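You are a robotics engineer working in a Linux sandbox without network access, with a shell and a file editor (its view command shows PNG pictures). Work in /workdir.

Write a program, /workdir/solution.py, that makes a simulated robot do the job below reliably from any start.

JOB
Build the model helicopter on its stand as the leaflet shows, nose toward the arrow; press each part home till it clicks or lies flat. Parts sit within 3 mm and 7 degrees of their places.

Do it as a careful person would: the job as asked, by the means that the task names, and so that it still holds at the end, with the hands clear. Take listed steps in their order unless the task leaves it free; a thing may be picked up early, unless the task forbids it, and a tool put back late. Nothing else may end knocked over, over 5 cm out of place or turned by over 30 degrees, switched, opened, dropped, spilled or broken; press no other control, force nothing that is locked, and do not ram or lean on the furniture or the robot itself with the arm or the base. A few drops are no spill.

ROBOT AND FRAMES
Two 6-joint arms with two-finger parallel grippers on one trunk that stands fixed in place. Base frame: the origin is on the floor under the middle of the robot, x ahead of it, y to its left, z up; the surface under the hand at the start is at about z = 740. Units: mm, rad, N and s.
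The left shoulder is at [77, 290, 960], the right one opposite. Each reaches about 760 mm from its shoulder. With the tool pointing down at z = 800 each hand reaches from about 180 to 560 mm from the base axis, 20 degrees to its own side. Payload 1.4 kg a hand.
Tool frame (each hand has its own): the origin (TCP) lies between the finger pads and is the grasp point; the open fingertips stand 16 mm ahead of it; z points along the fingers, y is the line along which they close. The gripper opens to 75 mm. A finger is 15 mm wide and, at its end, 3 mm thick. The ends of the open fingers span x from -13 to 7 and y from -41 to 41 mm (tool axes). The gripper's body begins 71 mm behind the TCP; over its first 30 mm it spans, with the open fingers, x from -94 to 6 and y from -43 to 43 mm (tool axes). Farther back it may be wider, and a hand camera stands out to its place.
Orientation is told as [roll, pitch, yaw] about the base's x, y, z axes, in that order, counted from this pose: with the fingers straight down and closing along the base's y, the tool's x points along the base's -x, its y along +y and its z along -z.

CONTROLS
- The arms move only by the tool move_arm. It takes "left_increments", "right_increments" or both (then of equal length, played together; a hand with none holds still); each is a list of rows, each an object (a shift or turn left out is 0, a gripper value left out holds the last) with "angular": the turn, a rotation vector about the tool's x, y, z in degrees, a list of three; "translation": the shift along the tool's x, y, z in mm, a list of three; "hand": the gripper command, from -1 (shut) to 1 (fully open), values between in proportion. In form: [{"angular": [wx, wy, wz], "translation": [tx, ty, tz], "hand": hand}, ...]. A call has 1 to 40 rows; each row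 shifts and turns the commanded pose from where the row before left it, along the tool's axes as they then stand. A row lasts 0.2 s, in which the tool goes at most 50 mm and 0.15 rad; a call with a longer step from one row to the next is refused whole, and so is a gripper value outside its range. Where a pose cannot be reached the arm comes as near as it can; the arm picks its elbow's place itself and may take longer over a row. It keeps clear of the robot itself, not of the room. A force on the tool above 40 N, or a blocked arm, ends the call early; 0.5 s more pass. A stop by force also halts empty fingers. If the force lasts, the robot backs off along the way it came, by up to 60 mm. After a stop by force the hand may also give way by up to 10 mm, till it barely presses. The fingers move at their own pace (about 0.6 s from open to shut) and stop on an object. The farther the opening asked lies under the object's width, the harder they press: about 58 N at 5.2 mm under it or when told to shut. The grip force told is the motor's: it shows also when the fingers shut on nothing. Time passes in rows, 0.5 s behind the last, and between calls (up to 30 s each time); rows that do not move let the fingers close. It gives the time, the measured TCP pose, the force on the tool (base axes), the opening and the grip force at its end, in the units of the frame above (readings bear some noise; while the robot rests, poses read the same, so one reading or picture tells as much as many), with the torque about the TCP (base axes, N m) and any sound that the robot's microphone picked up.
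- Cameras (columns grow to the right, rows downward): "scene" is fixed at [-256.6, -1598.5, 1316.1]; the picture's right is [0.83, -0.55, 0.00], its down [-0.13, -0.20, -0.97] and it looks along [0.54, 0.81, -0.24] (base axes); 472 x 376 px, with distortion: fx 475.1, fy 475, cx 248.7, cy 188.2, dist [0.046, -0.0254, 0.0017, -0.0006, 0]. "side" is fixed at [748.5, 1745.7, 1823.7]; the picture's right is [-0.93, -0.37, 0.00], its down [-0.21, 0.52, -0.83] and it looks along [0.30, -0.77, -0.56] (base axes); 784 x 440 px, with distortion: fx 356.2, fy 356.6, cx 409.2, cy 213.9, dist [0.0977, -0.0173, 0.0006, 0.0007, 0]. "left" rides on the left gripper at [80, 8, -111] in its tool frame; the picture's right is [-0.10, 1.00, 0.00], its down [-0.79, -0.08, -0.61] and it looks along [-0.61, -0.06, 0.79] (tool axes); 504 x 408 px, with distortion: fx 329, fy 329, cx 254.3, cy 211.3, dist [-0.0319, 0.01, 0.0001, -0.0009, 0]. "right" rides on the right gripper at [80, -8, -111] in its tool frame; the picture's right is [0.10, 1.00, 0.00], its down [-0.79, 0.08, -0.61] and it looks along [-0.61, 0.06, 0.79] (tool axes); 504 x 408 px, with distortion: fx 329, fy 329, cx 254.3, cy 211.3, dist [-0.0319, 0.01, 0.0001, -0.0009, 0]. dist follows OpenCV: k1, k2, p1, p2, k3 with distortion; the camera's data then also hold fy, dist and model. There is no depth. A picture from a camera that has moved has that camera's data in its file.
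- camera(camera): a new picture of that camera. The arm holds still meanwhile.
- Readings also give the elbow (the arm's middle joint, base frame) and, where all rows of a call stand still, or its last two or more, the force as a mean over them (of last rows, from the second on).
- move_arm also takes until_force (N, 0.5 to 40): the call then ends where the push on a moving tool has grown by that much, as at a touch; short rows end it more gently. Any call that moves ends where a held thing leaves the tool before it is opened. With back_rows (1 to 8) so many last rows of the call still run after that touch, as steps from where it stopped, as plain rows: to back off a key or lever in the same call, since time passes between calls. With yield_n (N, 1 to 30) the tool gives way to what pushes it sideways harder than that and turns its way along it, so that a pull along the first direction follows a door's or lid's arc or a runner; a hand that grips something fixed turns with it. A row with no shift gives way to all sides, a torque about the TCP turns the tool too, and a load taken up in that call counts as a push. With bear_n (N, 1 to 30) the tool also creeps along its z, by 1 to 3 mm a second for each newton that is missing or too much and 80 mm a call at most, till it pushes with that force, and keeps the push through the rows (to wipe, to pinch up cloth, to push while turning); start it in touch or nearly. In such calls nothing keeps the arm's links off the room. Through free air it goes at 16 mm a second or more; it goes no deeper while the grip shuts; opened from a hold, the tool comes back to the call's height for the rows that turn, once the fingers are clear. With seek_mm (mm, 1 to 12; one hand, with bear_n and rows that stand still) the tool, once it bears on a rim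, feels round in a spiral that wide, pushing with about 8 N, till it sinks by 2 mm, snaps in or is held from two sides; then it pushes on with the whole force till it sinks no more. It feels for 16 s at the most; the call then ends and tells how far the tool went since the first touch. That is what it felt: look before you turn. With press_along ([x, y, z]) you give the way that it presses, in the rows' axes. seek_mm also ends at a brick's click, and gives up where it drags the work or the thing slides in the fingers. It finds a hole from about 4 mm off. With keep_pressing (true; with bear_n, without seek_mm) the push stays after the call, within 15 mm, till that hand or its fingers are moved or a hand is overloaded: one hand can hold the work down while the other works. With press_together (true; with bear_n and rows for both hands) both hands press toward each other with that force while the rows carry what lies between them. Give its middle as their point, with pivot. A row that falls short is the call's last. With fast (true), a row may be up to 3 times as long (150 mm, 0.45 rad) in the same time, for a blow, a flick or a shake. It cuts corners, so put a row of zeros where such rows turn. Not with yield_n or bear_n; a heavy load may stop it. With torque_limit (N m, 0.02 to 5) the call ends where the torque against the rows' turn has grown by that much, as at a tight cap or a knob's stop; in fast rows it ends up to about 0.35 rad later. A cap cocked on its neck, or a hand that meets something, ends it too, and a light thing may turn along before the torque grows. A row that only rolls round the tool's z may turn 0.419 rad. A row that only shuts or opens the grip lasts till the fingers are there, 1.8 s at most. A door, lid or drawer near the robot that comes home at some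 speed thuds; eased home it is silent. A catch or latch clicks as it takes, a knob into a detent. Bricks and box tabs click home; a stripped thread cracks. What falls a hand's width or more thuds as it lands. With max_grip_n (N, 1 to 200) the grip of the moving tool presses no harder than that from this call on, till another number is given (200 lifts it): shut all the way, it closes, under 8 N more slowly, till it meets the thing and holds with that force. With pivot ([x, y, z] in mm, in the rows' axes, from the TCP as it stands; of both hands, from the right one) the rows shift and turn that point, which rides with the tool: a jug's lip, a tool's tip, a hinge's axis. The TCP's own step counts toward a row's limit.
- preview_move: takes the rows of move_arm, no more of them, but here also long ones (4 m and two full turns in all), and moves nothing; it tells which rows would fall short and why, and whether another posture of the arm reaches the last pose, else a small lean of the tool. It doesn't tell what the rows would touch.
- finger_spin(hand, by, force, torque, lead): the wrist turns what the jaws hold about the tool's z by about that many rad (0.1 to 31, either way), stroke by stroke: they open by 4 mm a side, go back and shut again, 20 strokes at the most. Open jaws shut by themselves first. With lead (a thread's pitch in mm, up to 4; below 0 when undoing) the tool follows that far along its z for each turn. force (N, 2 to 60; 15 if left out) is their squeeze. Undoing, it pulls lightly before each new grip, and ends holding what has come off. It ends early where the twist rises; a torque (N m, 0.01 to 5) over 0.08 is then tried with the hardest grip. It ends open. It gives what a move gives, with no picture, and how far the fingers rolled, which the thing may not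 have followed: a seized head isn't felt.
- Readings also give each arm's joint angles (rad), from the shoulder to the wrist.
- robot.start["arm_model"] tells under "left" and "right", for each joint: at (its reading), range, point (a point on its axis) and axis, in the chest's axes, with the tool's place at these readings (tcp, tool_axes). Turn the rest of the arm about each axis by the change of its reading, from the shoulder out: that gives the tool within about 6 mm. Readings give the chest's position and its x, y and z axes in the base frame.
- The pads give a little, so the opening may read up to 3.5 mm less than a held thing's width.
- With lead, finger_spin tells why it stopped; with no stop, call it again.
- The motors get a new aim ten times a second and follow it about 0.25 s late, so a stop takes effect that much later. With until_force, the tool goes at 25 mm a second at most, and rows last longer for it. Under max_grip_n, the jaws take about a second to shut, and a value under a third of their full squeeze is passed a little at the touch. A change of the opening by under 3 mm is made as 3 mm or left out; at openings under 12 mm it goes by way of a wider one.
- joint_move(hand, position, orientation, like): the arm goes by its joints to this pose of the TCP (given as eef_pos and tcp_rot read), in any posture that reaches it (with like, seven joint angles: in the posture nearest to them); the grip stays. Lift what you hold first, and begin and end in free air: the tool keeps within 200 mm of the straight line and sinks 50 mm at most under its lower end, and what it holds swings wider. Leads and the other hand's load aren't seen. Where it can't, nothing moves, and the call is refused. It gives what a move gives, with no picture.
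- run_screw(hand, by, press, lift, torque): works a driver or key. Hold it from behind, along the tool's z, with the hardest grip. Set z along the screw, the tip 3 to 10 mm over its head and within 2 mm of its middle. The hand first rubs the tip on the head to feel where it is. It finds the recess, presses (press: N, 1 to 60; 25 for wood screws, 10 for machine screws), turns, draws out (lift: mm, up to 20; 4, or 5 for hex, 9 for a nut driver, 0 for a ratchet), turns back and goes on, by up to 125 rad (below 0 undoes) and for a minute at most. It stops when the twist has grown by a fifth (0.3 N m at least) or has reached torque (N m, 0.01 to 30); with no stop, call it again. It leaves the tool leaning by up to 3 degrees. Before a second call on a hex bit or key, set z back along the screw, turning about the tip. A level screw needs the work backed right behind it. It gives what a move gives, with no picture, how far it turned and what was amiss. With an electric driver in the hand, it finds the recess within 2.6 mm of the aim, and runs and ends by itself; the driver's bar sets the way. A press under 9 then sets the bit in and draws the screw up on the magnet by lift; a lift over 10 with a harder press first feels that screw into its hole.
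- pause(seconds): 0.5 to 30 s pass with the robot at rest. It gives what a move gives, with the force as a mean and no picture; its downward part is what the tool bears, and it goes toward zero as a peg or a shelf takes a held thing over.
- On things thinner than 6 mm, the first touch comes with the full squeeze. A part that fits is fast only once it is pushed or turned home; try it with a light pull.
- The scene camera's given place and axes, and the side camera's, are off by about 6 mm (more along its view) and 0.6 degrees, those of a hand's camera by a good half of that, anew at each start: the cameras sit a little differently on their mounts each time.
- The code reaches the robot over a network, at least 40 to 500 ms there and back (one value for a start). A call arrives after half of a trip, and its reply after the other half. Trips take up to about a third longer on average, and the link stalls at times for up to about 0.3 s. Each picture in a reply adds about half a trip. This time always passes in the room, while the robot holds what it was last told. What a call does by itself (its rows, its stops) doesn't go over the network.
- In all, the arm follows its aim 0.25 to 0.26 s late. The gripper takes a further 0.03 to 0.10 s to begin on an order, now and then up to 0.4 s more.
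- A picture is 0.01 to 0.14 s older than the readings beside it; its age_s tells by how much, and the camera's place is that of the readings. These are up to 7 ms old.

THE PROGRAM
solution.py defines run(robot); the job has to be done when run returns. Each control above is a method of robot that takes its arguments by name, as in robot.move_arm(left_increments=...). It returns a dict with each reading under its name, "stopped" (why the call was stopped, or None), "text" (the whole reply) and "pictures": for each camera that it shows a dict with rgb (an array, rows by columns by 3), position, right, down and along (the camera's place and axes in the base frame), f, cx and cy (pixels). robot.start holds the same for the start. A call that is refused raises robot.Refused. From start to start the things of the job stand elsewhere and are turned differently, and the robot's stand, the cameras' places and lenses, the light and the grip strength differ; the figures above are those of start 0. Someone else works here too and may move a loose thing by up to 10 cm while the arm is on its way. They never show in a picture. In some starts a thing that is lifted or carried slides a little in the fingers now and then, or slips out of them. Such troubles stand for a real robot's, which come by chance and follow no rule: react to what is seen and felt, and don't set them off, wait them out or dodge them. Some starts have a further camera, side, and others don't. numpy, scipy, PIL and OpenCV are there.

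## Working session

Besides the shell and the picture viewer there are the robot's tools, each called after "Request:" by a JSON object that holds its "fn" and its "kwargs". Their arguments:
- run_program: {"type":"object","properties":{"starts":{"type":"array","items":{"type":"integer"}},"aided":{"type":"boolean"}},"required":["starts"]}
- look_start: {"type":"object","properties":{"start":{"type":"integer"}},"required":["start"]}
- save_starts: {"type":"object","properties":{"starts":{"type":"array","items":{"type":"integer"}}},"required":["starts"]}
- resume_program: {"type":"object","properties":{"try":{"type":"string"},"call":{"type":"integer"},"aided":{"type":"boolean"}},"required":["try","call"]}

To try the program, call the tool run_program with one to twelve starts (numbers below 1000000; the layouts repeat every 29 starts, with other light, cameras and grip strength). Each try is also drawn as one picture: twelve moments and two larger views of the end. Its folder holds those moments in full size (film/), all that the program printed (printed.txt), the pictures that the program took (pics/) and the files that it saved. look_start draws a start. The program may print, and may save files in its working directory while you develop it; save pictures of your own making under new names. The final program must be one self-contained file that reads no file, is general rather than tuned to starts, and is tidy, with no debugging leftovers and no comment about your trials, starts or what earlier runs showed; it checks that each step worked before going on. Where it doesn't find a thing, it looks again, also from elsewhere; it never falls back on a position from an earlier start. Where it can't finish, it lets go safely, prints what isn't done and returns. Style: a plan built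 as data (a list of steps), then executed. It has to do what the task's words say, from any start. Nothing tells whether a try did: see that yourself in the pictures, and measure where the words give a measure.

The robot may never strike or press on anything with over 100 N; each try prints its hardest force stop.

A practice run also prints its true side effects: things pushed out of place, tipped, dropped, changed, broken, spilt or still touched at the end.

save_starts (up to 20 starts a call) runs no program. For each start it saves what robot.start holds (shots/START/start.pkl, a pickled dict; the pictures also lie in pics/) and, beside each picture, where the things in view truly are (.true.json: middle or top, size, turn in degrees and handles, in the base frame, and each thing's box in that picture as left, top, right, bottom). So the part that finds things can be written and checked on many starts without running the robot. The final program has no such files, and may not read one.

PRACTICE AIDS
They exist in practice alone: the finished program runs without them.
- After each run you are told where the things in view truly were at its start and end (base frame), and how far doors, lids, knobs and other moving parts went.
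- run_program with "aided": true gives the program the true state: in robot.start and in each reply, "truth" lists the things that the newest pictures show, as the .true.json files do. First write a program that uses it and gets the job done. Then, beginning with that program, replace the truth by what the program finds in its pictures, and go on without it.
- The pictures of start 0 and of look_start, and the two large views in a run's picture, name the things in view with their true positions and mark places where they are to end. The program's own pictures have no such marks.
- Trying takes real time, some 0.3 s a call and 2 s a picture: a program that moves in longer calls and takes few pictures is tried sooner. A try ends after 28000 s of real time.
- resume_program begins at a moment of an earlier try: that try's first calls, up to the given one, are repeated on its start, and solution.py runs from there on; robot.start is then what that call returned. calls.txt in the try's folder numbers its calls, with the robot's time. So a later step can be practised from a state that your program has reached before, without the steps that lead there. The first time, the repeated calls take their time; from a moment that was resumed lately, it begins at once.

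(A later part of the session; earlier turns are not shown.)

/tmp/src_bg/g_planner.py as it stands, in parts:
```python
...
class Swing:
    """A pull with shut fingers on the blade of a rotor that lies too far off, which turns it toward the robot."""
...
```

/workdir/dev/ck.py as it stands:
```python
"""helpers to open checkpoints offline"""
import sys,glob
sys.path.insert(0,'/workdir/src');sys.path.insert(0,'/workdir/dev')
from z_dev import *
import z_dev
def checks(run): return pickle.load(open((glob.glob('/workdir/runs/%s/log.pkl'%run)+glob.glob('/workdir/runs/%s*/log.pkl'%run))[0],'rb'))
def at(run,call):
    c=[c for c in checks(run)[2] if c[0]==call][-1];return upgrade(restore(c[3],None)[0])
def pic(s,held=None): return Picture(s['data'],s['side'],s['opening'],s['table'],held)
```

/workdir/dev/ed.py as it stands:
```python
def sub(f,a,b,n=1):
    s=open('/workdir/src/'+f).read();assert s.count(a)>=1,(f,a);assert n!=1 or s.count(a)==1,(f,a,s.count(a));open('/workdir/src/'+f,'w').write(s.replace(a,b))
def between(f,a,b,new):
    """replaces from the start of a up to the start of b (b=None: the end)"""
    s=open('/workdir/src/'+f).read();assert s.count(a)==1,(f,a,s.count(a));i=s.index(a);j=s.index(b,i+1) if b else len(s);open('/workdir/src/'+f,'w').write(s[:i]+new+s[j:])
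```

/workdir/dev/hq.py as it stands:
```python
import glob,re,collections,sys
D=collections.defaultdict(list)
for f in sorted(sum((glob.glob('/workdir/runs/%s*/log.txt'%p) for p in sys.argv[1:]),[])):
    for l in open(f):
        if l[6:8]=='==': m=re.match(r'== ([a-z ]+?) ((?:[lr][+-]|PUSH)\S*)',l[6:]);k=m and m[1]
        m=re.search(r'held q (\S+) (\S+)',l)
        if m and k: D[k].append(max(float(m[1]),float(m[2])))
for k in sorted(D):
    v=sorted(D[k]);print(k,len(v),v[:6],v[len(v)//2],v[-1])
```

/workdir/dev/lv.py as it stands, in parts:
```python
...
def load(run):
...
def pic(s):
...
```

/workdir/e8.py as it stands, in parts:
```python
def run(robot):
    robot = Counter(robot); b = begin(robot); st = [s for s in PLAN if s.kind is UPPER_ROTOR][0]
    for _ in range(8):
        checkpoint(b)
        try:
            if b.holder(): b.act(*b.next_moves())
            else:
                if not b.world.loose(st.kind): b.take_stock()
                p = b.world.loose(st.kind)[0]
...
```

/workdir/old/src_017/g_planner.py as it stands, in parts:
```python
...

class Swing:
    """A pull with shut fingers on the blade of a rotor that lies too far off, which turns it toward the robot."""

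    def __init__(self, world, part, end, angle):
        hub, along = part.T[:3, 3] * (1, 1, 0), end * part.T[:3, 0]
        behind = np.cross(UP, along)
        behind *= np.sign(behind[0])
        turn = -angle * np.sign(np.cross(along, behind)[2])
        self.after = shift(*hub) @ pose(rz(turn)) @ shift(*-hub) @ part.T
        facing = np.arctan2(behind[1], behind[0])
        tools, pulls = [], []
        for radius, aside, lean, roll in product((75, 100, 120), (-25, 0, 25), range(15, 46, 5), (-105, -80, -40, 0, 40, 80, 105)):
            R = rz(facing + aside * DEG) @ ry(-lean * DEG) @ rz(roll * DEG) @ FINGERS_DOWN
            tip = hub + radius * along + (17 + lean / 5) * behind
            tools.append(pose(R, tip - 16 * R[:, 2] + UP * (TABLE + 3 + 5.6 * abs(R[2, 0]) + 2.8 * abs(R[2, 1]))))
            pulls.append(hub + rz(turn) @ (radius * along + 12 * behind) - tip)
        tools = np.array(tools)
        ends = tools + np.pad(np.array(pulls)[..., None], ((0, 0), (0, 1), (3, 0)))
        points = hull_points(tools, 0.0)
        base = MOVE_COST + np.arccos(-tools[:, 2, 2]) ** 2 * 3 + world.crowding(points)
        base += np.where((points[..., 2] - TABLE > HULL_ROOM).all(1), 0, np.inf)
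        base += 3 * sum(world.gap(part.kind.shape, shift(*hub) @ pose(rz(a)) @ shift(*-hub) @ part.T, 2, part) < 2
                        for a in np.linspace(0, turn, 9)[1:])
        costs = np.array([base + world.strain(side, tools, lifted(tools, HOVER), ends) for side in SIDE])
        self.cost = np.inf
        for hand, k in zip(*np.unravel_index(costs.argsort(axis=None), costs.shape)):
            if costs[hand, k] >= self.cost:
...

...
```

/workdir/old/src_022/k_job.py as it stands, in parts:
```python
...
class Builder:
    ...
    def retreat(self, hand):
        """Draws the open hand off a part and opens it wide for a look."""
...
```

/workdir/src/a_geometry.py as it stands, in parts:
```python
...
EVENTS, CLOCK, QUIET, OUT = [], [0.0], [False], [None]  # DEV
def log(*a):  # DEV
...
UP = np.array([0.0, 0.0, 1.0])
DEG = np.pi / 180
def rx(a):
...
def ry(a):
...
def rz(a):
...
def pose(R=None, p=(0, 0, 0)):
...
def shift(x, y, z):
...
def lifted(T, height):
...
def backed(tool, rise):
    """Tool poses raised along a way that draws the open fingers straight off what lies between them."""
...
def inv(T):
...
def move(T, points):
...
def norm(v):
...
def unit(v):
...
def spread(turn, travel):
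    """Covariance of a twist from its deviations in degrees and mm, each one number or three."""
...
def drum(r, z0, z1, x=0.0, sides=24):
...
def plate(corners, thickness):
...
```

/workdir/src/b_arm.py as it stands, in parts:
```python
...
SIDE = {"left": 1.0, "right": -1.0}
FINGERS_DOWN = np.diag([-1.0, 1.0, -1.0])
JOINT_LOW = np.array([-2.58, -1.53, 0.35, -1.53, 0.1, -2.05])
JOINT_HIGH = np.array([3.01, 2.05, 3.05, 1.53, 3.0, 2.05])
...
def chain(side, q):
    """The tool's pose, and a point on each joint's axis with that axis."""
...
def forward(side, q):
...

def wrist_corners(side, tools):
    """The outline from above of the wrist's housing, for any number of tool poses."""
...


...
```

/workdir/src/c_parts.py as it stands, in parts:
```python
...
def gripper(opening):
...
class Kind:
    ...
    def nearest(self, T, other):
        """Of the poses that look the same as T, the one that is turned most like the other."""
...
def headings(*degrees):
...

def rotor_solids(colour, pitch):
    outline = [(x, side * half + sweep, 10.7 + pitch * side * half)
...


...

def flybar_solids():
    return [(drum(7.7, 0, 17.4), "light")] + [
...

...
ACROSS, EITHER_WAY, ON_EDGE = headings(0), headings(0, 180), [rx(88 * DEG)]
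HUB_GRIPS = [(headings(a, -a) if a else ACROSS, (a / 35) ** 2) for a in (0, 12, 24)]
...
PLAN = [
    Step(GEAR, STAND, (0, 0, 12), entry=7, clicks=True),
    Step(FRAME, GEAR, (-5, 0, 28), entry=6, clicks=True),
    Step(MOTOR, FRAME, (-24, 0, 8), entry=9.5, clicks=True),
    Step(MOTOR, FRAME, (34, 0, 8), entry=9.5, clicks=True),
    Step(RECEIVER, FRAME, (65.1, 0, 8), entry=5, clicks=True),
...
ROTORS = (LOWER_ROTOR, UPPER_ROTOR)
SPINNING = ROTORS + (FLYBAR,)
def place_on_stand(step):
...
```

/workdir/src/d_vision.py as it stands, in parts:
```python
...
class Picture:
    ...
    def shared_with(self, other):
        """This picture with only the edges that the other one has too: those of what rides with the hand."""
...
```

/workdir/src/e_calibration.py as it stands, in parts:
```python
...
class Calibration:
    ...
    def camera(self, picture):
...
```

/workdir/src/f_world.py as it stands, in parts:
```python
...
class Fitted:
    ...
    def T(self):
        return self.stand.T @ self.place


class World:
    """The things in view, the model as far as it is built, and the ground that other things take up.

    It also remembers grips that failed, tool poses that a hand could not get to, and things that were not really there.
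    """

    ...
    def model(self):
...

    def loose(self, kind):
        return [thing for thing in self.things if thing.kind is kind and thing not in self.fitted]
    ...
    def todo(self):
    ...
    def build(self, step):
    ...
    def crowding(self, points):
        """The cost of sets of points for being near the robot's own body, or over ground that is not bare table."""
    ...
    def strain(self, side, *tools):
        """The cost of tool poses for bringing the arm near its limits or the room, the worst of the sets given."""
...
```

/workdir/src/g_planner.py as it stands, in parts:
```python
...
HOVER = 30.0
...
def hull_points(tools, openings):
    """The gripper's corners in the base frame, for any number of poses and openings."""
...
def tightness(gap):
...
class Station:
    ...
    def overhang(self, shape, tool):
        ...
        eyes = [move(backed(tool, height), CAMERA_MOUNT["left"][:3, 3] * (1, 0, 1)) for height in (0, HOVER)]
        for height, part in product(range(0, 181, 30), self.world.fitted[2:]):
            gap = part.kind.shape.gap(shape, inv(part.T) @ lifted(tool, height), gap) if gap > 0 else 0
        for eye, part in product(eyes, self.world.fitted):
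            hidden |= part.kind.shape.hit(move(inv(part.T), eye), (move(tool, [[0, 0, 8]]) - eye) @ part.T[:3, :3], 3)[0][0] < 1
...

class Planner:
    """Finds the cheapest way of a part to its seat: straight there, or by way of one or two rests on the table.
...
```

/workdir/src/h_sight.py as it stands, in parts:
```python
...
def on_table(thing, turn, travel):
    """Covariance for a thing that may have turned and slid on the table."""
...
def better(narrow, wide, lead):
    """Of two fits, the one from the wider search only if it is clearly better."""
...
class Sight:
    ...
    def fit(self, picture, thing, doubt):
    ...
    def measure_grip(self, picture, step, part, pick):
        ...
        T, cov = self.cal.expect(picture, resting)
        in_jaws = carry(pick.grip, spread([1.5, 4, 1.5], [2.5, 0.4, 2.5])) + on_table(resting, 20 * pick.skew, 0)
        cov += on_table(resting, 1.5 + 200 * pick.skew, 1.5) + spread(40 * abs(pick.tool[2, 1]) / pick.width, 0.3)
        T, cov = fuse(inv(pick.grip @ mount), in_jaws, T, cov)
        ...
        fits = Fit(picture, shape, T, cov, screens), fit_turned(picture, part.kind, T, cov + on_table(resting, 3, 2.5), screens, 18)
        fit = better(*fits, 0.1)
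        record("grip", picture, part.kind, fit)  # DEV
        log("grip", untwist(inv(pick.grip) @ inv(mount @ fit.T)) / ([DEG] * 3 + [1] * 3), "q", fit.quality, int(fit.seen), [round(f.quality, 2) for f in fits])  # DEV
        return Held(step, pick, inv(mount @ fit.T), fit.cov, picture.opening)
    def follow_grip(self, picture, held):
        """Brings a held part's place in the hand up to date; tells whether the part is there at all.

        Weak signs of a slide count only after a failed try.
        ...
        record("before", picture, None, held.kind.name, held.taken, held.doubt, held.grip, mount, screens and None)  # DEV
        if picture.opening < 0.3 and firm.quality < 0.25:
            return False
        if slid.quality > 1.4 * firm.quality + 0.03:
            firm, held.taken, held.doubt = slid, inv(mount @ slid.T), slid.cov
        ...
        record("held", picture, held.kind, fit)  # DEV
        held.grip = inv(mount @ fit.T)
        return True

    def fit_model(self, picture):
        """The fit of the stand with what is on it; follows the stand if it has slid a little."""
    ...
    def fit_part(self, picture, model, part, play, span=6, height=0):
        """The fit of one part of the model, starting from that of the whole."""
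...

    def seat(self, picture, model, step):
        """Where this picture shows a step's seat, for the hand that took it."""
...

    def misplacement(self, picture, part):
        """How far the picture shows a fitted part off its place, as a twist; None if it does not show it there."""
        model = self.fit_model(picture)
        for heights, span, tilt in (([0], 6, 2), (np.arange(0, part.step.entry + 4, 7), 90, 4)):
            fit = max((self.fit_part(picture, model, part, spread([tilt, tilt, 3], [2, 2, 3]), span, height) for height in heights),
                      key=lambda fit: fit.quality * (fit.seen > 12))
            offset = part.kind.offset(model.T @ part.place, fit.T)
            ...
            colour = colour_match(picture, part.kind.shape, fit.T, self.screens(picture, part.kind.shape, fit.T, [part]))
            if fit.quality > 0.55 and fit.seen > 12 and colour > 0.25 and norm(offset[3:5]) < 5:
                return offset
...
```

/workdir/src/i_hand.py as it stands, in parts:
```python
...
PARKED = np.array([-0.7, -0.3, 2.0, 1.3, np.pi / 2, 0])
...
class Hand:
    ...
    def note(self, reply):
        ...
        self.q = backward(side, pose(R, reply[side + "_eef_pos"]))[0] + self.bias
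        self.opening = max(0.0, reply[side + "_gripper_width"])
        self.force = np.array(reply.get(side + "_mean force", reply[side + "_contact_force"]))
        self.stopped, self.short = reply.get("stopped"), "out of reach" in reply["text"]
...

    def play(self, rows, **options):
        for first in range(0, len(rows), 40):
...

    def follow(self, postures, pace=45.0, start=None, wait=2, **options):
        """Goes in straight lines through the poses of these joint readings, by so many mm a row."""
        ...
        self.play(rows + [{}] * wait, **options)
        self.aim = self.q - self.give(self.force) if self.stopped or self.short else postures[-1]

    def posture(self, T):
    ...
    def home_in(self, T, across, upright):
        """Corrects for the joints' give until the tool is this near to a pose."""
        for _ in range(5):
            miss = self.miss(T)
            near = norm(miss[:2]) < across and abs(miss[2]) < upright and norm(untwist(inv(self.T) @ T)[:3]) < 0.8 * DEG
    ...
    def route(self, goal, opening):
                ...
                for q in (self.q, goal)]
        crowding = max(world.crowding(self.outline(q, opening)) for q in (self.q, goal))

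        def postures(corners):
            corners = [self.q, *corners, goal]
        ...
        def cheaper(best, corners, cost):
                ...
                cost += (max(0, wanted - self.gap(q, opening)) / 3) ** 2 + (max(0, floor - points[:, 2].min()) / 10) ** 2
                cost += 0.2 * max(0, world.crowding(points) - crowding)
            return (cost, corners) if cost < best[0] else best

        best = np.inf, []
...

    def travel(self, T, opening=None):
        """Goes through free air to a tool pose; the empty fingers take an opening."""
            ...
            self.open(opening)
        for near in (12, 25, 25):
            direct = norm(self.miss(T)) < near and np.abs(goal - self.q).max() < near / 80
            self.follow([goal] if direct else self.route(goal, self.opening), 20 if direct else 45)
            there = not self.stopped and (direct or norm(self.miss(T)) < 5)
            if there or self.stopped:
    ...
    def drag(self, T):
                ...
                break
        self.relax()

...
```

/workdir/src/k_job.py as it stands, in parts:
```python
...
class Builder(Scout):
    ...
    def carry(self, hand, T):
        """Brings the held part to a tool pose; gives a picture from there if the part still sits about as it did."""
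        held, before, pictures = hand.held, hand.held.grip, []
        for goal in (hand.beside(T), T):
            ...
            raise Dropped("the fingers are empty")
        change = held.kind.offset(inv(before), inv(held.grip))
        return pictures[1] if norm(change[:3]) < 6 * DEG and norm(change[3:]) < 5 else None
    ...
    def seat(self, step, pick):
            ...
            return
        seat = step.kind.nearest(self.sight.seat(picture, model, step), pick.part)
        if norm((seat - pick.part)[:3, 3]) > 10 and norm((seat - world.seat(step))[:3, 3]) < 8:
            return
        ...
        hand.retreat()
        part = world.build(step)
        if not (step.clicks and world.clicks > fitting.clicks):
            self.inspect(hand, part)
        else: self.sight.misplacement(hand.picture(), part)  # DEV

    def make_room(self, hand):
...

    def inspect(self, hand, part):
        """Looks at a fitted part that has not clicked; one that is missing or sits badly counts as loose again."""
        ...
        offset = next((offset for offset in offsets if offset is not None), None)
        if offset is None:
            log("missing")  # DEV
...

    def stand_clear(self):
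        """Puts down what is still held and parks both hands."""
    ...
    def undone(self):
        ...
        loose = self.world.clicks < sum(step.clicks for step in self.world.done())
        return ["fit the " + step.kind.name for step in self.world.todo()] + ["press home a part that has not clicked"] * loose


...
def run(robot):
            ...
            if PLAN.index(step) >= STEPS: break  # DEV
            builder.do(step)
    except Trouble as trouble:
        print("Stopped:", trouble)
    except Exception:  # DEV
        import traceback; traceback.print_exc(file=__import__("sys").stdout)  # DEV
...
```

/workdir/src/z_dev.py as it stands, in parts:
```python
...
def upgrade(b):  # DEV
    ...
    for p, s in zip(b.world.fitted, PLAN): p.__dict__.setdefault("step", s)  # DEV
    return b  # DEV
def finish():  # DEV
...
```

```bash
cd /workdir && cp -r src old/src_038 && python - <<'E'
import sys; sys.path.insert(0,'dev')
from ed import *
# 1 follow
sub('i_hand.py','''        self.aim = self.q - self.give(self.force) if self.stopped or self.short else postures[-1]
''','''        self.aim = self.q if self.stopped else self.q - self.give(self.force) if self.short else postures[-1]
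''')
# 2 route
sub('b_arm.py','''def wrist_corners(''','''def leeway(side, q):
    """How far each joint is inside its limits, and the wrist ahead of the shoulder's upright axis (in metres)."""
    points = chain(side, q)[1]
    return np.r_[np.minimum(q - JOINT_LOW, JOINT_HIGH - q), (points[-1] - points[0]) @ unit(points[1] - points[0]) / 1000]


def wrist_corners(''')
sub('i_hand.py','''        crowding = max(world.crowding(self.outline(q, opening)) for q in (self.q, goal))
''','''        crowding = max(world.crowding(self.outline(q, opening)) for q in (self.q, goal))
        least_leeway = np.minimum(leeway(self.side, self.q), leeway(self.side, goal)).clip(None, 0.12)
''')
sub('i_hand.py','''                cost += 0.2 * max(0, world.crowding(points) - crowding)
''','''                cost += 0.2 * max(0, world.crowding(points) - crowding)
                cost += np.maximum(0, least_leeway - leeway(self.side, q)) ** 2 @ (20, 20, 20, 20, 20, 20, 1000)
''')
sub('i_hand.py','''        self.opening = max(0.0, reply[side + "_gripper_width"])
''','''        self.tangled = np.abs(np.delete(reply[side + "_joint angles"], 2) - self.q).max() > 0.6
        self.opening = max(0.0, reply[side + "_gripper_width"])
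''')
sub('i_hand.py','''        for near in (12, 25, 25):
            direct''','''        for near in (12, 25, 25):
            if self.tangled:
                self.untangle()
            direct''')
sub('i_hand.py','''    def travel(self, T, opening=None):''','''    def untangle(self):
        """Brings an arm that has got into another posture than the planned ones back to its parking place."""
        T = forward(self.side, PARKED)
        angles = Rotation.from_matrix(T[:3, :3] @ FINGERS_DOWN).as_euler("xyz")
        log("untangle")  # DEV
        self.call(self.robot.joint_move, hand=self.side, position=T[:3, 3].tolist(), orientation=angles.tolist(),
                  like=np.insert(PARKED, 2, 0).tolist())

    def travel(self, T, opening=None):''')
between('i_hand.py','    def play(self, rows','    def follow(','''    def call(self, control, **arguments):
        try:
            self.note(control(**arguments))
        except self.robot.Refused as refusal:
            raise Trouble("a move was refused: %s" % refusal)
        if self.held and "left the tool" in (self.stopped or ""):
            raise Dropped("the part has left the fingers")

    def play(self, rows, **options):
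        for first in range(0, len(rows), 40):
            self.call(self.robot.move_arm, **{self.side + "_increments": rows[first:first + 40]}, **options)
            if self.stopped or self.short:
                return

''')
# 3 drag
between('i_hand.py','''        for _ in range(5):
            self.follow([self.aim + self.posture(T) - self.q], 4.0, self.aim)''','        self.relax()','''        for _ in range(8):
            self.follow([self.aim + 0.7 * (self.posture(T) - self.q) + self.give(0.5 * self.force[2] * UP)], 4.0, self.aim)
            log("drag", self.miss(T), self.force)  # DEV
            if norm(self.miss(T)[:2]) < 5 or norm(self.force) > 18:
                break
''')
# 5
sub('h_sight.py','''        in_jaws = carry(pick.grip, spread([1.5, 4, 1.5], [2.5, 0.4, 2.5])) + on_table(resting, 20 * pick.skew, 0)
''','''        still_skew = np.clip(5 * (picture.opening - pick.width + 0.3), 0, 20 * pick.skew)
        in_jaws = carry(pick.grip, spread([1.5, 4, 1.5], [2.5, 0.4, 2.5])) + on_table(resting, still_skew, 0)
''')
sub('h_sight.py','''        fit = better(*fits, 0.1)
''','''        fit = better(*fits, 0.1 if fits[1].seen > 0.6 * fits[0].seen else 1)
''')
sub('h_sight.py','''[round(f.quality, 2) for f in fits])''','''[(round(f.quality, 2), int(f.seen)) for f in fits])''')
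E
grep -h "grip \[" runs/038_start35/log.txt | head -40; grep -h " shut" runs/03[5-8]*/log.txt | wc -l; python dev/hq.py 036 037 038
```

```text
  194 grip [  0.3 -11.9  -1.2   5.3   1.4  25.5] q 0.6 28 [np.float64(0.23), np.float64(0.6)]
  260 grip [ 0.  -0.1 -0.2  0.3 -0.   0.6] q 0.78 446 [np.float64(0.78), np.float64(0.78)]
  326 grip [ 0.8  0.  -0.4  0.5  0.1  1.8] q 0.8 637 [np.float64(0.8), np.float64(0.8)]
  383 grip [-0.4  0.1 -0.6  0.2 -0.1  0.8] q 0.73 119 [np.float64(0.73), np.float64(0.75)]
  450 grip [ 0.2  0.2 -0.   0.1 -0.1 -0.3] q 0.81 108 [np.float64(0.81), np.float64(0.81)]
  511 grip [ 0.4  0.4  0.4  0.6 -0.   1.2] q 0.77 109 [np.float64(0.77), np.float64(0.75)]
  589 grip [ 0.2 -0.1  0.1 -0.7 -0.1 -0.8] q 0.78 76 [np.float64(0.78), np.float64(0.78)]
  639 grip [-0.1  0.1 -0.2  1.2 -0.   0.7] q 0.81 78 [np.float64(0.81), np.float64(0.82)]
  696 grip [-0.   0.  -0.1  0.2 -0.1 -0.3] q 0.89 63 [np.float64(0.89), np.float64(0.88)]
  756 grip [ 0.1 -0.   0.8  0.5  0.   0.6] q 0.38 189 [np.float64(0.38), np.float64(0.46)]
  822 grip [-0.2 -0.2 -0.3 -1.9 -0.  -0.6] q 0.68 99 [np.float64(0.68), np.float64(0.67)]
  890 grip [ 0.4 -0.1  0.9 -0.   0.1  0.9] q 0.74 222 [np.float64(0.74), np.float64(0.75)]
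  964 grip [ 0.3 -0.1 -0.3 -0.5  0.1  0.4] q 0.73 285 [np.float64(0.73), np.float64(0.73)]
 1027 grip [-0.1 -0.   0.3 -0.4  0.   0.7] q 0.68 98 [np.float64(0.68), np.float64(0.66)]
 1121 grip [-0.1  0.   0.2 -0.   0.1 -0.7] q 0.78 66 [np.float64(0.78), np.float64(0.78)]
 1179 grip [-0.2 -0.1  0.1  0.7  0.   0.5] q 0.84 67 [np.float64(0.84), np.float64(0.83)]
 1259 grip [ 0.1  0.2 -0.1 -0.1 -0.1  0.8] q 0.8 198 [np.float64(0.8), np.float64(0.8)]
 1351 grip [-0.   0.1  0.1  0.2  0.1  2.7] q 0.61 44 [np.float64(0.61), np.float64(0.63)]
 1418 grip [ 0.1  0.  -0.1  0.3  0.  -0. ] q 0.54 41 [np.float64(0.54), np.float64(0.56)]
 1492 grip [ 2.8  1.4 -0.6 -0.4  1.8  4.2] q 0.97 127 [np.float64(0.97), np.float64(0.9)]
 1556 grip [ 0.1 -0.1 -0.5 -0.7 -0.  -0.2] q 0.67 199 [np.float64(0.67), np.float64(0.68)]
 1618 grip [0.2 0.  0.  0.6 0.3 1.3] q 0.68 151 [np.float64(0.68), np.float64(0.67)]
220
battery 16 [0.8, 0.81, 0.82, 0.86, 0.87, 0.88] 0.9 0.95
canopy 15 [0.57, 0.58, 0.6, 0.63, 0.64, 0.65] 0.67 0.78
flybar 14 [0.42, 0.69, 0.69, 0.74, 0.75, 0.76] 0.82 0.89
frame 15 [0.66, 0.66, 0.67, 0.67, 0.67, 0.69] 0.7 0.8
landing gear 13 [0.65, 0.65, 0.67, 0.68, 0.68, 0.69] 0.69 0.78
lower rotor 22 [0.68, 0.68, 0.69, 0.75, 0.78, 0.8] 0.87 0.98
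main shaft 18 [0.33, 0.35, 0.4, 0.42, 0.43, 0.44] 0.57 0.73
motor 34 [0.45, 0.52, 0.57, 0.61, 0.62, 0.65] 0.77 0.91
receiver 17 [0.56, 0.7, 0.73, 0.75, 0.76, 0.76] 0.8 0.88
spacer 11 [0.48, 0.54, 0.6, 0.63, 0.64, 0.75] 0.75 0.85
swashplate 13 [0.75, 0.77, 0.83, 0.87, 0.87, 0.88] 0.88 0.95
tail boom 26 [0.27, 0.42, 0.59, 0.6, 0.61, 0.67] 0.7 0.92
upper rotor 20 [0.64, 0.64, 0.65, 0.67, 0.69, 0.75] 0.85 0.98
```

```bash
cd /workdir && python - <<'E'
import sys; sys.path.insert(0,'dev')
from ed import *
# 6
sub('h_sight.py','''        """Brings a held part's place in the hand up to date; tells whether the part is there at all.
''','''        """Brings a held part's place in the hand up to date; gives how well the picture bears that out.
''')
sub('h_sight.py','''        if picture.opening < 0.3 and firm.quality < 0.25:
            return False
''','''        if picture.opening < 0.3 and firm.quality < 0.25:
            return 0.0
''')
sub('h_sight.py','''        held.grip = inv(mount @ fit.T)
        return True
''','''        held.grip = inv(mount @ fit.T)
        return fit.quality
''')
between('k_job.py','''        held, before, pictures = hand.held, hand.held.grip, []''','''        change = held.kind.offset''','''        held, before = hand.held, hand.held.grip
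        for _ in range(2):
            pictures = []
            for goal in (hand.beside(T), T):
                self.use(hand.side).travel(goal)
                pictures.append(hand.picture())
            if hand.opening < held.width - 4.5:
                raise Dropped("the fingers are empty")
            quality = self.sight.follow_grip(pictures[1].shared_with(pictures[0]), held)
            if quality > 0.45:
                break
        if hand.opening < 0.3 and not quality:
            raise Dropped("the fingers are empty")
''')
# 4
between('c_parts.py','def rotor_solids(','def flybar_solids','''def blade(x):
    """The middle and the width of a rotor's blade at a distance from its hub."""
    return np.array([x, (x - 35) / 15.7, 10.7]), 21.4 - (x - 35) / 12.35


def rotor_solids(colour, pitch):
    outline = [middle + side * width / 2 * np.array([0, 1, pitch])
               for middle, width in (((7.5, 0, 10.7), 7), blade(35), blade(134)) for side in (-1, 1)]
    return [(drum(8.8, 0, 13.6), colour), (drum(3, 1, 13.65), "dark")] + [
        (plate(np.array(outline) * (s, s, 1), (0, 0, 1.4)), colour) for s in (-1, 1)]


def rotor_pinches(pitch):
    """The hub across the blades; its base along them, to turn a fallen rotor over; and a blade's faces at either edge."""
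    pinches = [((0, 0, 9.5), 17.6, frames, cost, True) for frames, cost in HUB_GRIPS] + [((0, 0, 2), 17.6, headings(90), 1, False)]
    for (middle, width), side, (A, cost) in product(map(blade, (50, 75, 100, 122)), (-1, 1), zip(EITHER_WAY, (0.5, 0))):
        pinches.append((middle + side * width / 2 * np.array([0, 1, pitch]), 1.4, [rx(pitch - side * 90 * DEG) @ A],
                        cost + middle[0] / 80, False, 25, (7.5, 9.5)))
    return pinches


''')
sub('f_world.py','''        return self.stand.T @ self.place

''','''        return self.stand.T @ self.place

    @property
    def turn(self):
        """How far it is known to have spun away from its place."""
        return self.kind.offset(place_on_stand(self.step), self.place)[2]

''')
sub('g_planner.py','''class Planner:''','''class Swing:
    """A stroke with the fingers either side of a blade that spins a fitted rotor back toward its place."""

    OPENING = 48

    def __init__(self, world, rotor):
        choices = list(product(map(blade, (80, 100, 118)), rotor.kind.turns, EITHER_WAY, range(-45, 46, 15)))
        grips = np.array([end @ pose(A, middle) @ pose(ry(lean * DEG) @ FINGERS_DOWN) @ shift(0, 0, -6)
                          for (middle, _), end, A, lean in choices])
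        arcs = np.array([pose(rz(angle)) @ grips for angle in np.linspace(0, np.clip(-rotor.turn, -0.5, 0.5), 4)])
        tools, shape = rotor.T @ arcs, gripper(self.OPENING)
        cost = np.arccos(-grips[:, 2, 2].clip(-1, 1)) ** 2 + world.crowding(hull_points(tools[0], self.OPENING))
        costs = np.array([cost + world.strain(side, *tools, *backed(tools, HOVER)) for side in SIDE])
        self.cost = np.inf
        for hand, k in zip(*np.unravel_index(costs.argsort(axis=None), costs.shape)):
            if costs[hand, k] >= self.cost:
                break
            gap = rotor.kind.shape.gap(shape, grips[k], 12)
            for T, height in product(tools[:, k], (0, HOVER)):
                gap = world.gap(shape, backed(T, height), gap, rotor)
            if costs[hand, k] + tightness(gap / 2.4) < self.cost:
                self.cost, self.side = costs[hand, k] + tightness(gap / 2.4), list(SIDE)[hand]
                self.arc, self.width = arcs[:, k], choices[k][0][1]


class Planner:''')
between('h_sight.py','    def seat(self, picture, model, step):','    def misplacement(','''    def spot(self, picture, model, part):
        """Where this picture shows a part of the model, for the hand that took it."""
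        return self.cal.camera(picture) @ self.fit_part(picture, model, part, spread([0.4, 0.4, 1], [0.7, 0.7, 0.5])).T

''')
sub('k_job.py','''        seat = step.kind.nearest(self.sight.seat(picture, model, step), pick.part)
''','''        seat = step.kind.nearest(self.sight.spot(picture, model, world.fitted_part(step.host)) @ step.seat, pick.part)
''')
sub('f_world.py','''    def loose(self, kind):''','''    def fitted_part(self, kind):
        return next(part for part in self.model() if part.kind is kind)

    def loose(self, kind):''')
between('k_job.py','    def inspect(self, hand, part):','        if offset is None:','''    def misplacement(self, hand, part):
        """How far a fitted part is off its place, from the first picture that shows it; None if none does."""
        offsets = (self.sight.misplacement(picture, part) for picture in self.views(hand, move(part.T, part.kind.shape.middle)))
        return next((offset for offset in offsets if offset is not None), None)

    def inspect(self, hand, part):
        """Looks at a fitted part that has not clicked; one that is missing or sits badly counts as loose again."""
        world, step, offset = self.world, part.step, self.misplacement(hand, part)
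''')
sub('k_job.py','''    def stand_clear(self):''','''    def swing(self, rotor):
        swing = Swing(self.world, rotor)
        log("== swing", rotor.kind.name, rotor.turn / DEG, swing.cost)  # DEV
        if np.isinf(swing.cost):
            raise Trouble("no way was found to turn the %s" % rotor.kind.name)
        hand = self.use(swing.side)
        hand.travel(backed(rotor.T @ swing.arc[0], HOVER), swing.OPENING)
        picture = hand.picture()
        tools = self.sight.spot(picture, self.sight.fit_model(picture), rotor) @ swing.arc
        if hand.reach(tools[0]):
            hand.open(swing.width + 5)
            hand.follow([hand.posture(T) for T in tools[1:]], 5)
            hand.home_in(tools[-1], 1.2, 3)
            log("swung", hand.miss(tools[-1]), hand.force)  # DEV
            hand.open(swing.OPENING)
            rotor.place = rotor.place @ swing.arc[-1] @ inv(swing.arc[0])
        hand.retreat()

    def align_rotors(self):
        """Spins rotors that have been brushed round on the shaft back to their places, till both are seen there."""
        rotors = [self.world.fitted_part(kind) for kind in ROTORS]
        for _ in range(10):
            checkpoint(self)  # DEV
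            for rotor in rotors:
                offset = self.misplacement(self.hands[self.sides()[0]], rotor)
                rotor.place = rotor.place if offset is None else rotor.place @ pose(rz(offset[2]))
            log("rotors", [rotor.turn / DEG for rotor in rotors])  # DEV
            worst = max(rotors, key=lambda rotor: abs(rotor.turn))
            if abs(worst.turn) < 3.5 * DEG:
                return
            try:
                self.swing(worst)
            except Trouble as trouble:
                print("While turning a rotor:", trouble)

    def stand_clear(self):''')
sub('k_job.py','''        return ["fit the " + step.kind.name for step in self.world.todo()] + ["press home a part that has not clicked"] * loose
''','''        return (["fit the " + step.kind.name for step in self.world.todo()] + ["press home a part that has not clicked"] * loose
                + ["turn the %s to its place" % part.kind.name for part in self.world.fitted if abs(part.turn) > 7 * DEG])
''')
sub('k_job.py','''            builder.do(step)
''','''            builder.do(step)
        if not builder.world.todo():  # DEV
         builder.align_rotors()
''')
sub('g_planner.py','''        for height, part in product(range(0, 181, 30), self.world.fitted[2:]):
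            gap = part.kind.shape.gap(shape, inv(part.T) @ lifted(tool, height), gap) if gap > 0 else 0
''','''        for T, part in product([tool] + [lifted(backed(tool, HOVER), h) for h in range(0, 151, 30)], self.world.fitted[2:]):
            sway = 10 * (part.kind in ROTORS)
            gap = part.kind.shape.gap(shape, inv(part.T) @ T, gap + sway) - sway if gap > 0 else 0
''')
E
cat build.py
```

```text
"""python build.py [final] [extra.py]: concatenates src/*.py into solution.py"""
import glob,sys,re
final='final' in sys.argv;out=[]
for f in sorted(glob.glob('/workdir/src/[a-z]_*.py')):
    L=[l for l in open(f).read().split('\n') if not re.match(r'from [a-z]_\w+ import \*',l) and not(final and l.rstrip().endswith('# DEV'))]
    out.append('\n'.join(L).strip('\n'))
s='\n\n\n'.join(out)+'\n'
s=re.sub(r'\n{4,}','\n\n\n',s)
for a in sys.argv[1:]:
    if a.endswith('.py'): s+='\n'+open(a).read()
    elif a.startswith('@'):
        import pickle,base64
        run,call=a[1:].split(':');C=pickle.load(open((glob.glob('/workdir/runs/%s/log.pkl'%run)+glob.glob('/workdir/runs/%s*/log.pkl'%run))[0],'rb'))[2]
        c=[c for c in C if c[0]==int(call)][-1];print(c[:3]);s+='RESUME=%r\n'%base64.b64encode(c[3])
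    elif '=' in a: s+=a+'\n'
compile(s,'s','exec');open('/workdir/solution.py','w').write(s);print(len(s.split('\n')),'lines')
```

```bash
cd /workdir && python - <<'E'
import sys; sys.path.insert(0,'dev')
from ed import *
sub('k_job.py','''        if not builder.world.todo():  # DEV
         builder.align_rotors()
''','''        builder.align_rotors()
''')
sub('k_job.py','''        rotors = [self.world.fitted_part(kind) for kind in ROTORS]
''','''        if self.world.todo(): return  # DEV
        rotors = [self.world.fitted_part(kind) for kind in ROTORS]
''')
sub('k_job.py','''        part = world.build(step)
        if not (step.clicks and world.clicks > fitting.clicks):
            self.inspect(hand, part)
        else: self.sight.misplacement(hand.picture(), part)  # DEV
''','''        part = world.build(step)
        if not (step.clicks and world.clicks > fitting.clicks):
            self.inspect(hand, part)
''')
E
sed -n 1,40p dev/lv.py | head -30
cat > dev/rot.py <<'E'
"""rotor angles from the last picture of runs"""
from ck import *
import h_sight
for f in sorted(sum((glob.glob('/workdir/runs/%s*/log.pkl'%p) for p in sys.argv[1:]),[])):
    run=f.split('/')[-2];S,E,C=checks(run)
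    if not C or C[-1][1]!=13 or not C[-1][2]: continue
    b=upgrade(restore(C[-1][3],None)[0]);b.holder().held=None;b.world.build(PLAN[-1])
    rgb=[]
    with open('/workdir/runs/%s/rgb%03d.pkl'%(run,(len(S)-1)//50*50),'rb') as g:
        try:
            while 1: rgb+=pickle.load(g)
        except EOFError: pass
    s=S[-1];s['data']['rgb']=rgb[-1];p=pic(s);QUIET[0]=True
    last={}
    for x in S:
        for t in (x['truth'] or {}).get('things',[]) if isinstance(x['truth'],dict) else (x['truth'] or []): last[t['name']]=t
    out=[]
    for k,want in zip(SPINNING,(60,-26,0)):
        EVENTS.clear();t=time.time();o=b.sight.misplacement(p,b.world.fitted_part(k))
        L=[e[3][0] for e in EVENTS if e[0]=='locate']
        tr=(last[k.name]['yaw']-last['building stand']['yaw']-want+90)%180-90 if k.name in last else np.nan
        out.append('%s true %+5.1f got %s n%d q%.2f seen %d %.1fs'%(k.name[:3],tr,'None' if o is None else '%+5.1f'%(o[2]/DEG),len(L),L[-1][1],L[-1][2],time.time()-t))
    print(run,' | '.join(out),flush=True)
E
OMP_NUM_THREADS=1 python dev/rot.py 035 036 037 038
```

```text
"""python dev/lv.py RUN [list] | RUN n1 n2 a-b ... [z=zoom] [raw] [c=cols]: montage of the program's pictures with fits -> v/a.png"""
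import sys,pickle
sys.path.insert(0,'/workdir/src')
from h_sight import *
import c_parts
KINDS={k.name:k for k in vars(c_parts).values() if isinstance(k,Kind)}
KINDS.update({n:m for i in range(15) for m in [model_after(tuple(PLAN[:i]))] for n in ('model%d'%i,'model_%d'%len(m.shape.pieces))})
def load(run):
    import glob
    f=(glob.glob('/workdir/runs/%s/log.pkl'%run)+glob.glob('/workdir/runs/%s*/log.pkl'%run))[0]
    S,E=pickle.load(open(f,'rb'))[:2]
    def chunks(g):
        with open(g,'rb') as h:
            while h.peek(1): yield from pickle.load(h)
    for s,rgb in zip(S,[r for g in sorted(glob.glob(f[:-7]+'rgb*.pkl')) for r in chunks(g)]): s['data']['rgb']=rgb
    return S,E
def pic(s):
    return Picture(s['data'],s['side'],s['opening'],s['table'])
def draw(img,p,shape,T,col,z,o=(0,0)):
    k=visible_edges(p,shape,T)
    for u,v in ((p.project(move(T,shape.point[k]))+.5-o)*z-.5):
        cv2.circle(img,(int(round(u)),int(round(v))),1 if z>1.5 else 0,col,-1)
if __name__=='__main__':
    S,E=load(sys.argv[1]);args=sys.argv[2:]
    if not args or args==['list']:
        for i,s in enumerate(S):
            ev=[e for e in E if e[1]==i and e[0] not in('judge','before')]
            print(i,'%.0f'%s['time'],s['side'][0],' '.join('%s:%s:%.2f'%(e[0],e[2],e[3][0][1]) for e in ev))
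        sys.exit()
    z=float(next((a[2:] for a in args if a.startswith('z=')),1));raw='raw' in args;cols=int(next((a[2:] for a in args if a.startswith('c=')),3))
036_start28 low true  +0.0 got  +1.2 n1 q0.86 seen 301 0.3s | upp true  -2.0 got  -0.5 n1 q0.83 seen 280 0.2s | fly true  -1.0 got  +0.3 n1 q0.89 seen 205 0.2s
038_start34 low true  -8.0 got  -7.8 n1 q0.80 seen 306 0.2s | upp true  +0.0 got  -0.4 n1 q0.73 seen 263 0.2s | fly true  -1.0 got  -0.5 n1 q0.91 seen 172 0.2s
038_start35 low true  +3.0 got  +2.7 n1 q0.87 seen 400 0.2s | upp true  +1.0 got  +0.6 n1 q0.77 seen 246 0.2s | fly true  +0.0 got  +0.2 n1 q0.83 seen 194 0.2s
038_start40 low true  +0.0 got  +0.1 n1 q0.86 seen 321 0.2s | upp true  +0.0 got  +0.1 n1 q0.79 seen 277 0.2s | fly true  +1.0 got  +0.4 n1 q0.83 seen 195 0.2s
038_start41 low true  +1.0 got  +1.2 n1 q0.83 seen 355 0.3s | upp true  +1.0 got  +1.1 n1 q0.73 seen 203 0.2s | fly true  -1.0 got  -0.7 n1 q0.76 seen 179 0.2s
038_start46 low true -18.0 got -18.1 n1 q0.83 seen 216 0.2s | upp true  +1.0 got  +0.8 n1 q0.73 seen 248 0.2s | fly true  -4.0 got  -4.1 n1 q0.87 seen 195 0.2s
038_start48 low true  -3.0 got  -2.7 n1 q0.84 seen 240 0.2s | upp true  -1.0 got  -0.4 n1 q0.77 seen 296 0.2s | fly true  +0.0 got  +0.2 n1 q0.86 seen 174 0.2s
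038_start51 low true  +3.0 got  +3.7 n1 q0.83 seen 266 0.2s | upp true  -1.0 got  -0.5 n1 q0.73 seen 262 0.2s | fly true  -1.0 got  -0.1 n1 q0.80 seen 201 0.2s
038_start52 low true  +1.0 got  +0.8 n1 q0.85 seen 243 0.2s | upp true  +2.0 got  +1.6 n1 q0.79 seen 282 0.2s | fly true  +0.0 got  +0.3 n1 q0.84 seen 174 0.2s
038_start57 low true  +0.0 got  +0.3 n1 q0.84 seen 332 0.2s | upp true  +0.0 got  +0.7 n1 q0.77 seen 283 0.2s | fly true  -1.0 got  -0.2 n1 q0.85 seen 201 0.2s
```

```bash
cd /workdir && python - <<'E'
import sys; sys.path.insert(0,'dev')
from ed import *
sub('h_sight.py','''        model = self.fit_model(picture)
        for heights''','''        model, least = self.fit_model(picture), 60 if part.kind in SPINNING else 12
        for heights''')
sub('h_sight.py','key=lambda fit: fit.quality * (fit.seen > 12))','key=lambda fit: fit.quality * (fit.seen > least))')
sub('h_sight.py','if fit.quality > 0.55 and fit.seen > 12 and colour','if fit.quality > 0.55 and fit.seen > least and colour')
sub('z_dev.py','''    return b  # DEV''','''    for h in b.hands.values(): h.__dict__.setdefault("tangled", False)  # DEV
    return b  # DEV''')
E
python build.py @038_start46:822
```

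```text
(822, 13, True)
2497 lines
```

Request:
{"fn": "resume_program", "kwargs": {"try": "038_start46", "call": 822, "aided": true}}

```text
start 46: the program ran to its end; ended at 1807 s after 60 calls; force stops 0; side effects: none; picture: runs/039_start46/film.png
truly, at the start (base frame, mm): building stand middle [421.0, 35.0, 749.0], turned 165.0 degrees; flight battery middle [374.0, 276.0, 749.0], turned -162.0 degrees; swashplate middle [638.0, -79.0, 746.0], turned 169.0 degrees; lower rotor middle [677.0, 125.0, 747.0], turned -90.0 degrees; rotor spacer middle [409.0, -233.0, 749.0], turned 71.0 degrees; upper rotor middle [715.0, -198.0, 747.0], turned -98.0 degrees; landing gear middle [493.0, 216.0, 757.0], turned 24.0 degrees; helicopter frame middle [608.0, 222.0, 758.0], turned -91.0 degrees; motor middle [634.0, 0.0, 749.0], turned 98.0 degrees; motor middle [436.0, -168.0, 749.0], turned 131.0 degrees; main shaft middle [434.0, -330.0, 756.0], turned -142.0 degrees; receiver middle [505.0, -384.0, 749.0], turned 168.0 degrees; tail boom middle [536.0, -271.0, 765.0], turned -87.0 degrees; canopy middle [419.0, 426.0, 761.0], turned -73.0 degrees; flybar middle [540.0, -121.0, 749.0], turned -37.0 degrees; dust cover middle [315.0, -750.0, 779.0], turned -90.0 degrees
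truly, at the end (base frame, mm): building stand middle [419.0, 38.0, 749.0], turned 163.0 degrees; flight battery middle [490.0, 16.0, 797.0], turned 163.0 degrees; swashplate middle [419.0, 38.0, 838.0], turned -86.0 degrees; lower rotor middle [419.0, 38.0, 851.0], turned -138.0 degrees; rotor spacer middle [420.0, 38.0, 867.0], turned 114.0 degrees; upper rotor middle [420.0, 39.0, 883.0], turned 139.0 degrees; landing gear middle [419.0, 38.0, 769.0], turned -17.0 degrees; helicopter frame middle [424.0, 37.0, 798.0], turned 163.0 degrees; motor middle [392.0, 47.0, 806.0], turned -19.0 degrees; motor middle [447.0, 30.0, 806.0], turned 75.0 degrees; main shaft middle [419.0, 38.0, 846.0], turned -61.0 degrees; receiver middle [362.0, 56.0, 797.0], turned 162.0 degrees; tail boom middle [281.0, 82.0, 813.0], turned 163.0 degrees; canopy middle [507.0, 11.0, 810.0], turned 163.0 degrees; flybar middle [419.0, 38.0, 900.0], turned -21.0 degrees; dust cover middle [315.0, -750.0, 779.0], turned -90.0 degrees
The helicopter is built.
142 MB, cpu 14, time 1806, calls 882, pictures 12
```

```bash
cd /workdir && cat runs/039_start46/log.txt | tail -32 | cut -c1-220; python build.py @038_start34:913
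```

```text
 1752 RESULT upper rotor [-9.2  8.2 85.3  0.9 -0.9 -5.8] q 0.59 0.62
 1761    model [-0.1 -0.   0.2 -1.4 -2.3 -0.2] q 0.57 780
 1761    locate upper rotor [ 1.8 -0.9 17.7  0.9 -0.3  3.3] q 0.77 263
 1761 RESULT upper rotor [ 1.8 -0.9 17.7  0.9 -0.3  3.3] q 0.57 0.77
 1761 rotors [np.float64(0.08554413912283697), np.float64(18.20073836471512)]
 1761 == swing upper rotor 18.2 0.0
 1768    model [ 0.2 -0.   0.  -0.6 -1.4  0. ] q 0.69 905
 1768    locate upper rotor [ 0.1 -0.2  0.4  0.4 -0.5  0.6] q 0.72 151
 1776 down [-0.2 -0.4  1. ] None [ 0.4 -0.4 -0.1]
 1783 swung [1.  0.6 0.3] [-1.1  0.5 -0.5]
 1788 CHECK 877
 1788    model [ 0.  -0.   0.1 -1.4 -2.7  0. ] q 0.72 1097
 1788 stand moved
 1788    locate lower rotor [ 0.3  0.3 -0.6  0.3  0.2  0.3] q 0.79 37
 1788 RESULT lower rotor [ 0.3  0.3 -0.6  0.3  0.2  0.3] q 0.72 0.79
 1788    locate lower rotor [ 0.9  0.7 -0.1  0.2  0.4  0.8] q 0.77 36
 1788    locate lower rotor [ -5.1  -4.6 -84.1   1.8   1.3   2.4] q 0.83 50
 1788    locate lower rotor [ -4.8  -3.1 -84.3   1.    1.    1.5] q 0.81 54
 1788    locate lower rotor [ -3.9  -4.4 -84.3   0.5  -2.4   2.3] q 0.76 84
 1788    locate lower rotor [ -2.3  -2.  -84.1  -0.1  -2.4   1.2] q 0.84 116
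 1788    locate lower rotor [  0.6  -0.8 -83.8  -0.6  -2.    0.1] q 0.84 147
 1788    locate lower rotor [  3.2   0.7 -83.7  -0.8  -1.3  -1.1] q 0.84 141
 1788    locate lower rotor [  5.2   2.5 -83.5  -1.1  -1.   -2.1] q 0.85 144
 1788    locate lower rotor [  6.5   1.7 -83.8  -1.    1.2  -2.7] q 0.75 141
 1788 RESULT lower rotor [  5.2   2.5 -83.5  -1.1  -1.   46.9] q 0.72 0.85
 1799    model [ 0.1 -0.1  0.2  0.6  1.1  0. ] q 0.73 1008
 1799    locate lower rotor [ 0.2  0.6 -0.5 -0.1  0.1  3.4] q 0.87 229
 1799 RESULT lower rotor [ 0.2  0.6 -0.5 -0.1  0.1  3.4] q 0.73 0.87
 1799    model [ 0.1 -0.1  0.2  0.7  1.1  0. ] q 0.73 1011
 1799    locate upper rotor [ 0.8  1.1  2.2 -0.6 -0.6  3.4] q 0.77 313
 1799 RESULT upper rotor [ 0.8  1.1  2.2 -0.6 -0.6  3.4] q 0.73 0.77
 1799 rotors [np.float64(-0.38546362261093764), np.float64(2.2265438724151414)]
(913, 13, True)
2497 lines
```

Request:
{"fn": "resume_program", "kwargs": {"try": "038_start34", "call": 913, "aided": true}}

```text
start 34: the program ran to its end; ended at 1890 s after 59 calls; force stops 0; side effects: none; picture: runs/040_start34/film.png
truly, at the start (base frame, mm): building stand middle [512.0, -97.0, 749.0], turned 105.0 degrees; flight battery middle [659.0, 330.0, 749.0], turned -68.0 degrees; swashplate middle [627.0, -9.0, 746.0], turned -63.0 degrees; lower rotor middle [677.0, 75.0, 747.0], turned -90.0 degrees; rotor spacer middle [393.0, -183.0, 749.0], turned -115.0 degrees; upper rotor middle [717.0, -217.0, 747.0], turned -84.0 degrees; landing gear middle [368.0, 144.0, 757.0], turned -105.0 degrees; helicopter frame middle [566.0, 188.0, 758.0], turned -76.0 degrees; motor middle [621.0, -111.0, 749.0], turned -63.0 degrees; motor middle [509.0, -264.0, 749.0], turned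 -87.0 degrees; main shaft middle [301.0, -251.0, 756.0], turned -131.0 degrees; receiver middle [626.0, -253.0, 749.0], turned -2.0 degrees; tail boom middle [529.0, -378.0, 765.0], turned -58.0 degrees; canopy middle [408.0, 286.0, 761.0], turned -43.0 degrees; flybar middle [365.0, -75.0, 749.0], turned 111.0 degrees; shaft block middle [622.0, -330.0, 755.0], turned -90.0 degrees
truly, at the end (base frame, mm): building stand middle [512.0, -97.0, 749.0], turned 105.0 degrees; flight battery middle [531.0, -167.0, 797.0], turned -75.0 degrees; swashplate middle [512.0, -97.0, 838.0], turned 157.0 degrees; lower rotor middle [512.0, -97.0, 851.0], turned 164.0 degrees; rotor spacer middle [512.0, -98.0, 867.0], turned 170.0 degrees; upper rotor middle [512.0, -97.0, 883.0], turned 80.0 degrees; landing gear middle [512.0, -97.0, 769.0], turned -76.0 degrees; helicopter frame middle [513.0, -102.0, 798.0], turned 105.0 degrees; motor middle [504.0, -69.0, 806.0], turned 89.0 degrees; motor middle [520.0, -125.0, 806.0], turned -91.0 degrees; main shaft middle [512.0, -97.0, 846.0], turned -151.0 degrees; receiver middle [496.0, -39.0, 797.0], turned 105.0 degrees; tail boom middle [473.0, 43.0, 813.0], turned 106.0 degrees; canopy middle [536.0, -186.0, 810.0], turned 105.0 degrees; flybar middle [512.0, -97.0, 900.0], turned 106.0 degrees; dust cover middle [315.0, -800.0, 779.0], turned -90.0 degrees
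The helicopter is built.
141 MB, cpu 14, time 1890, calls 972, pictures 12
```

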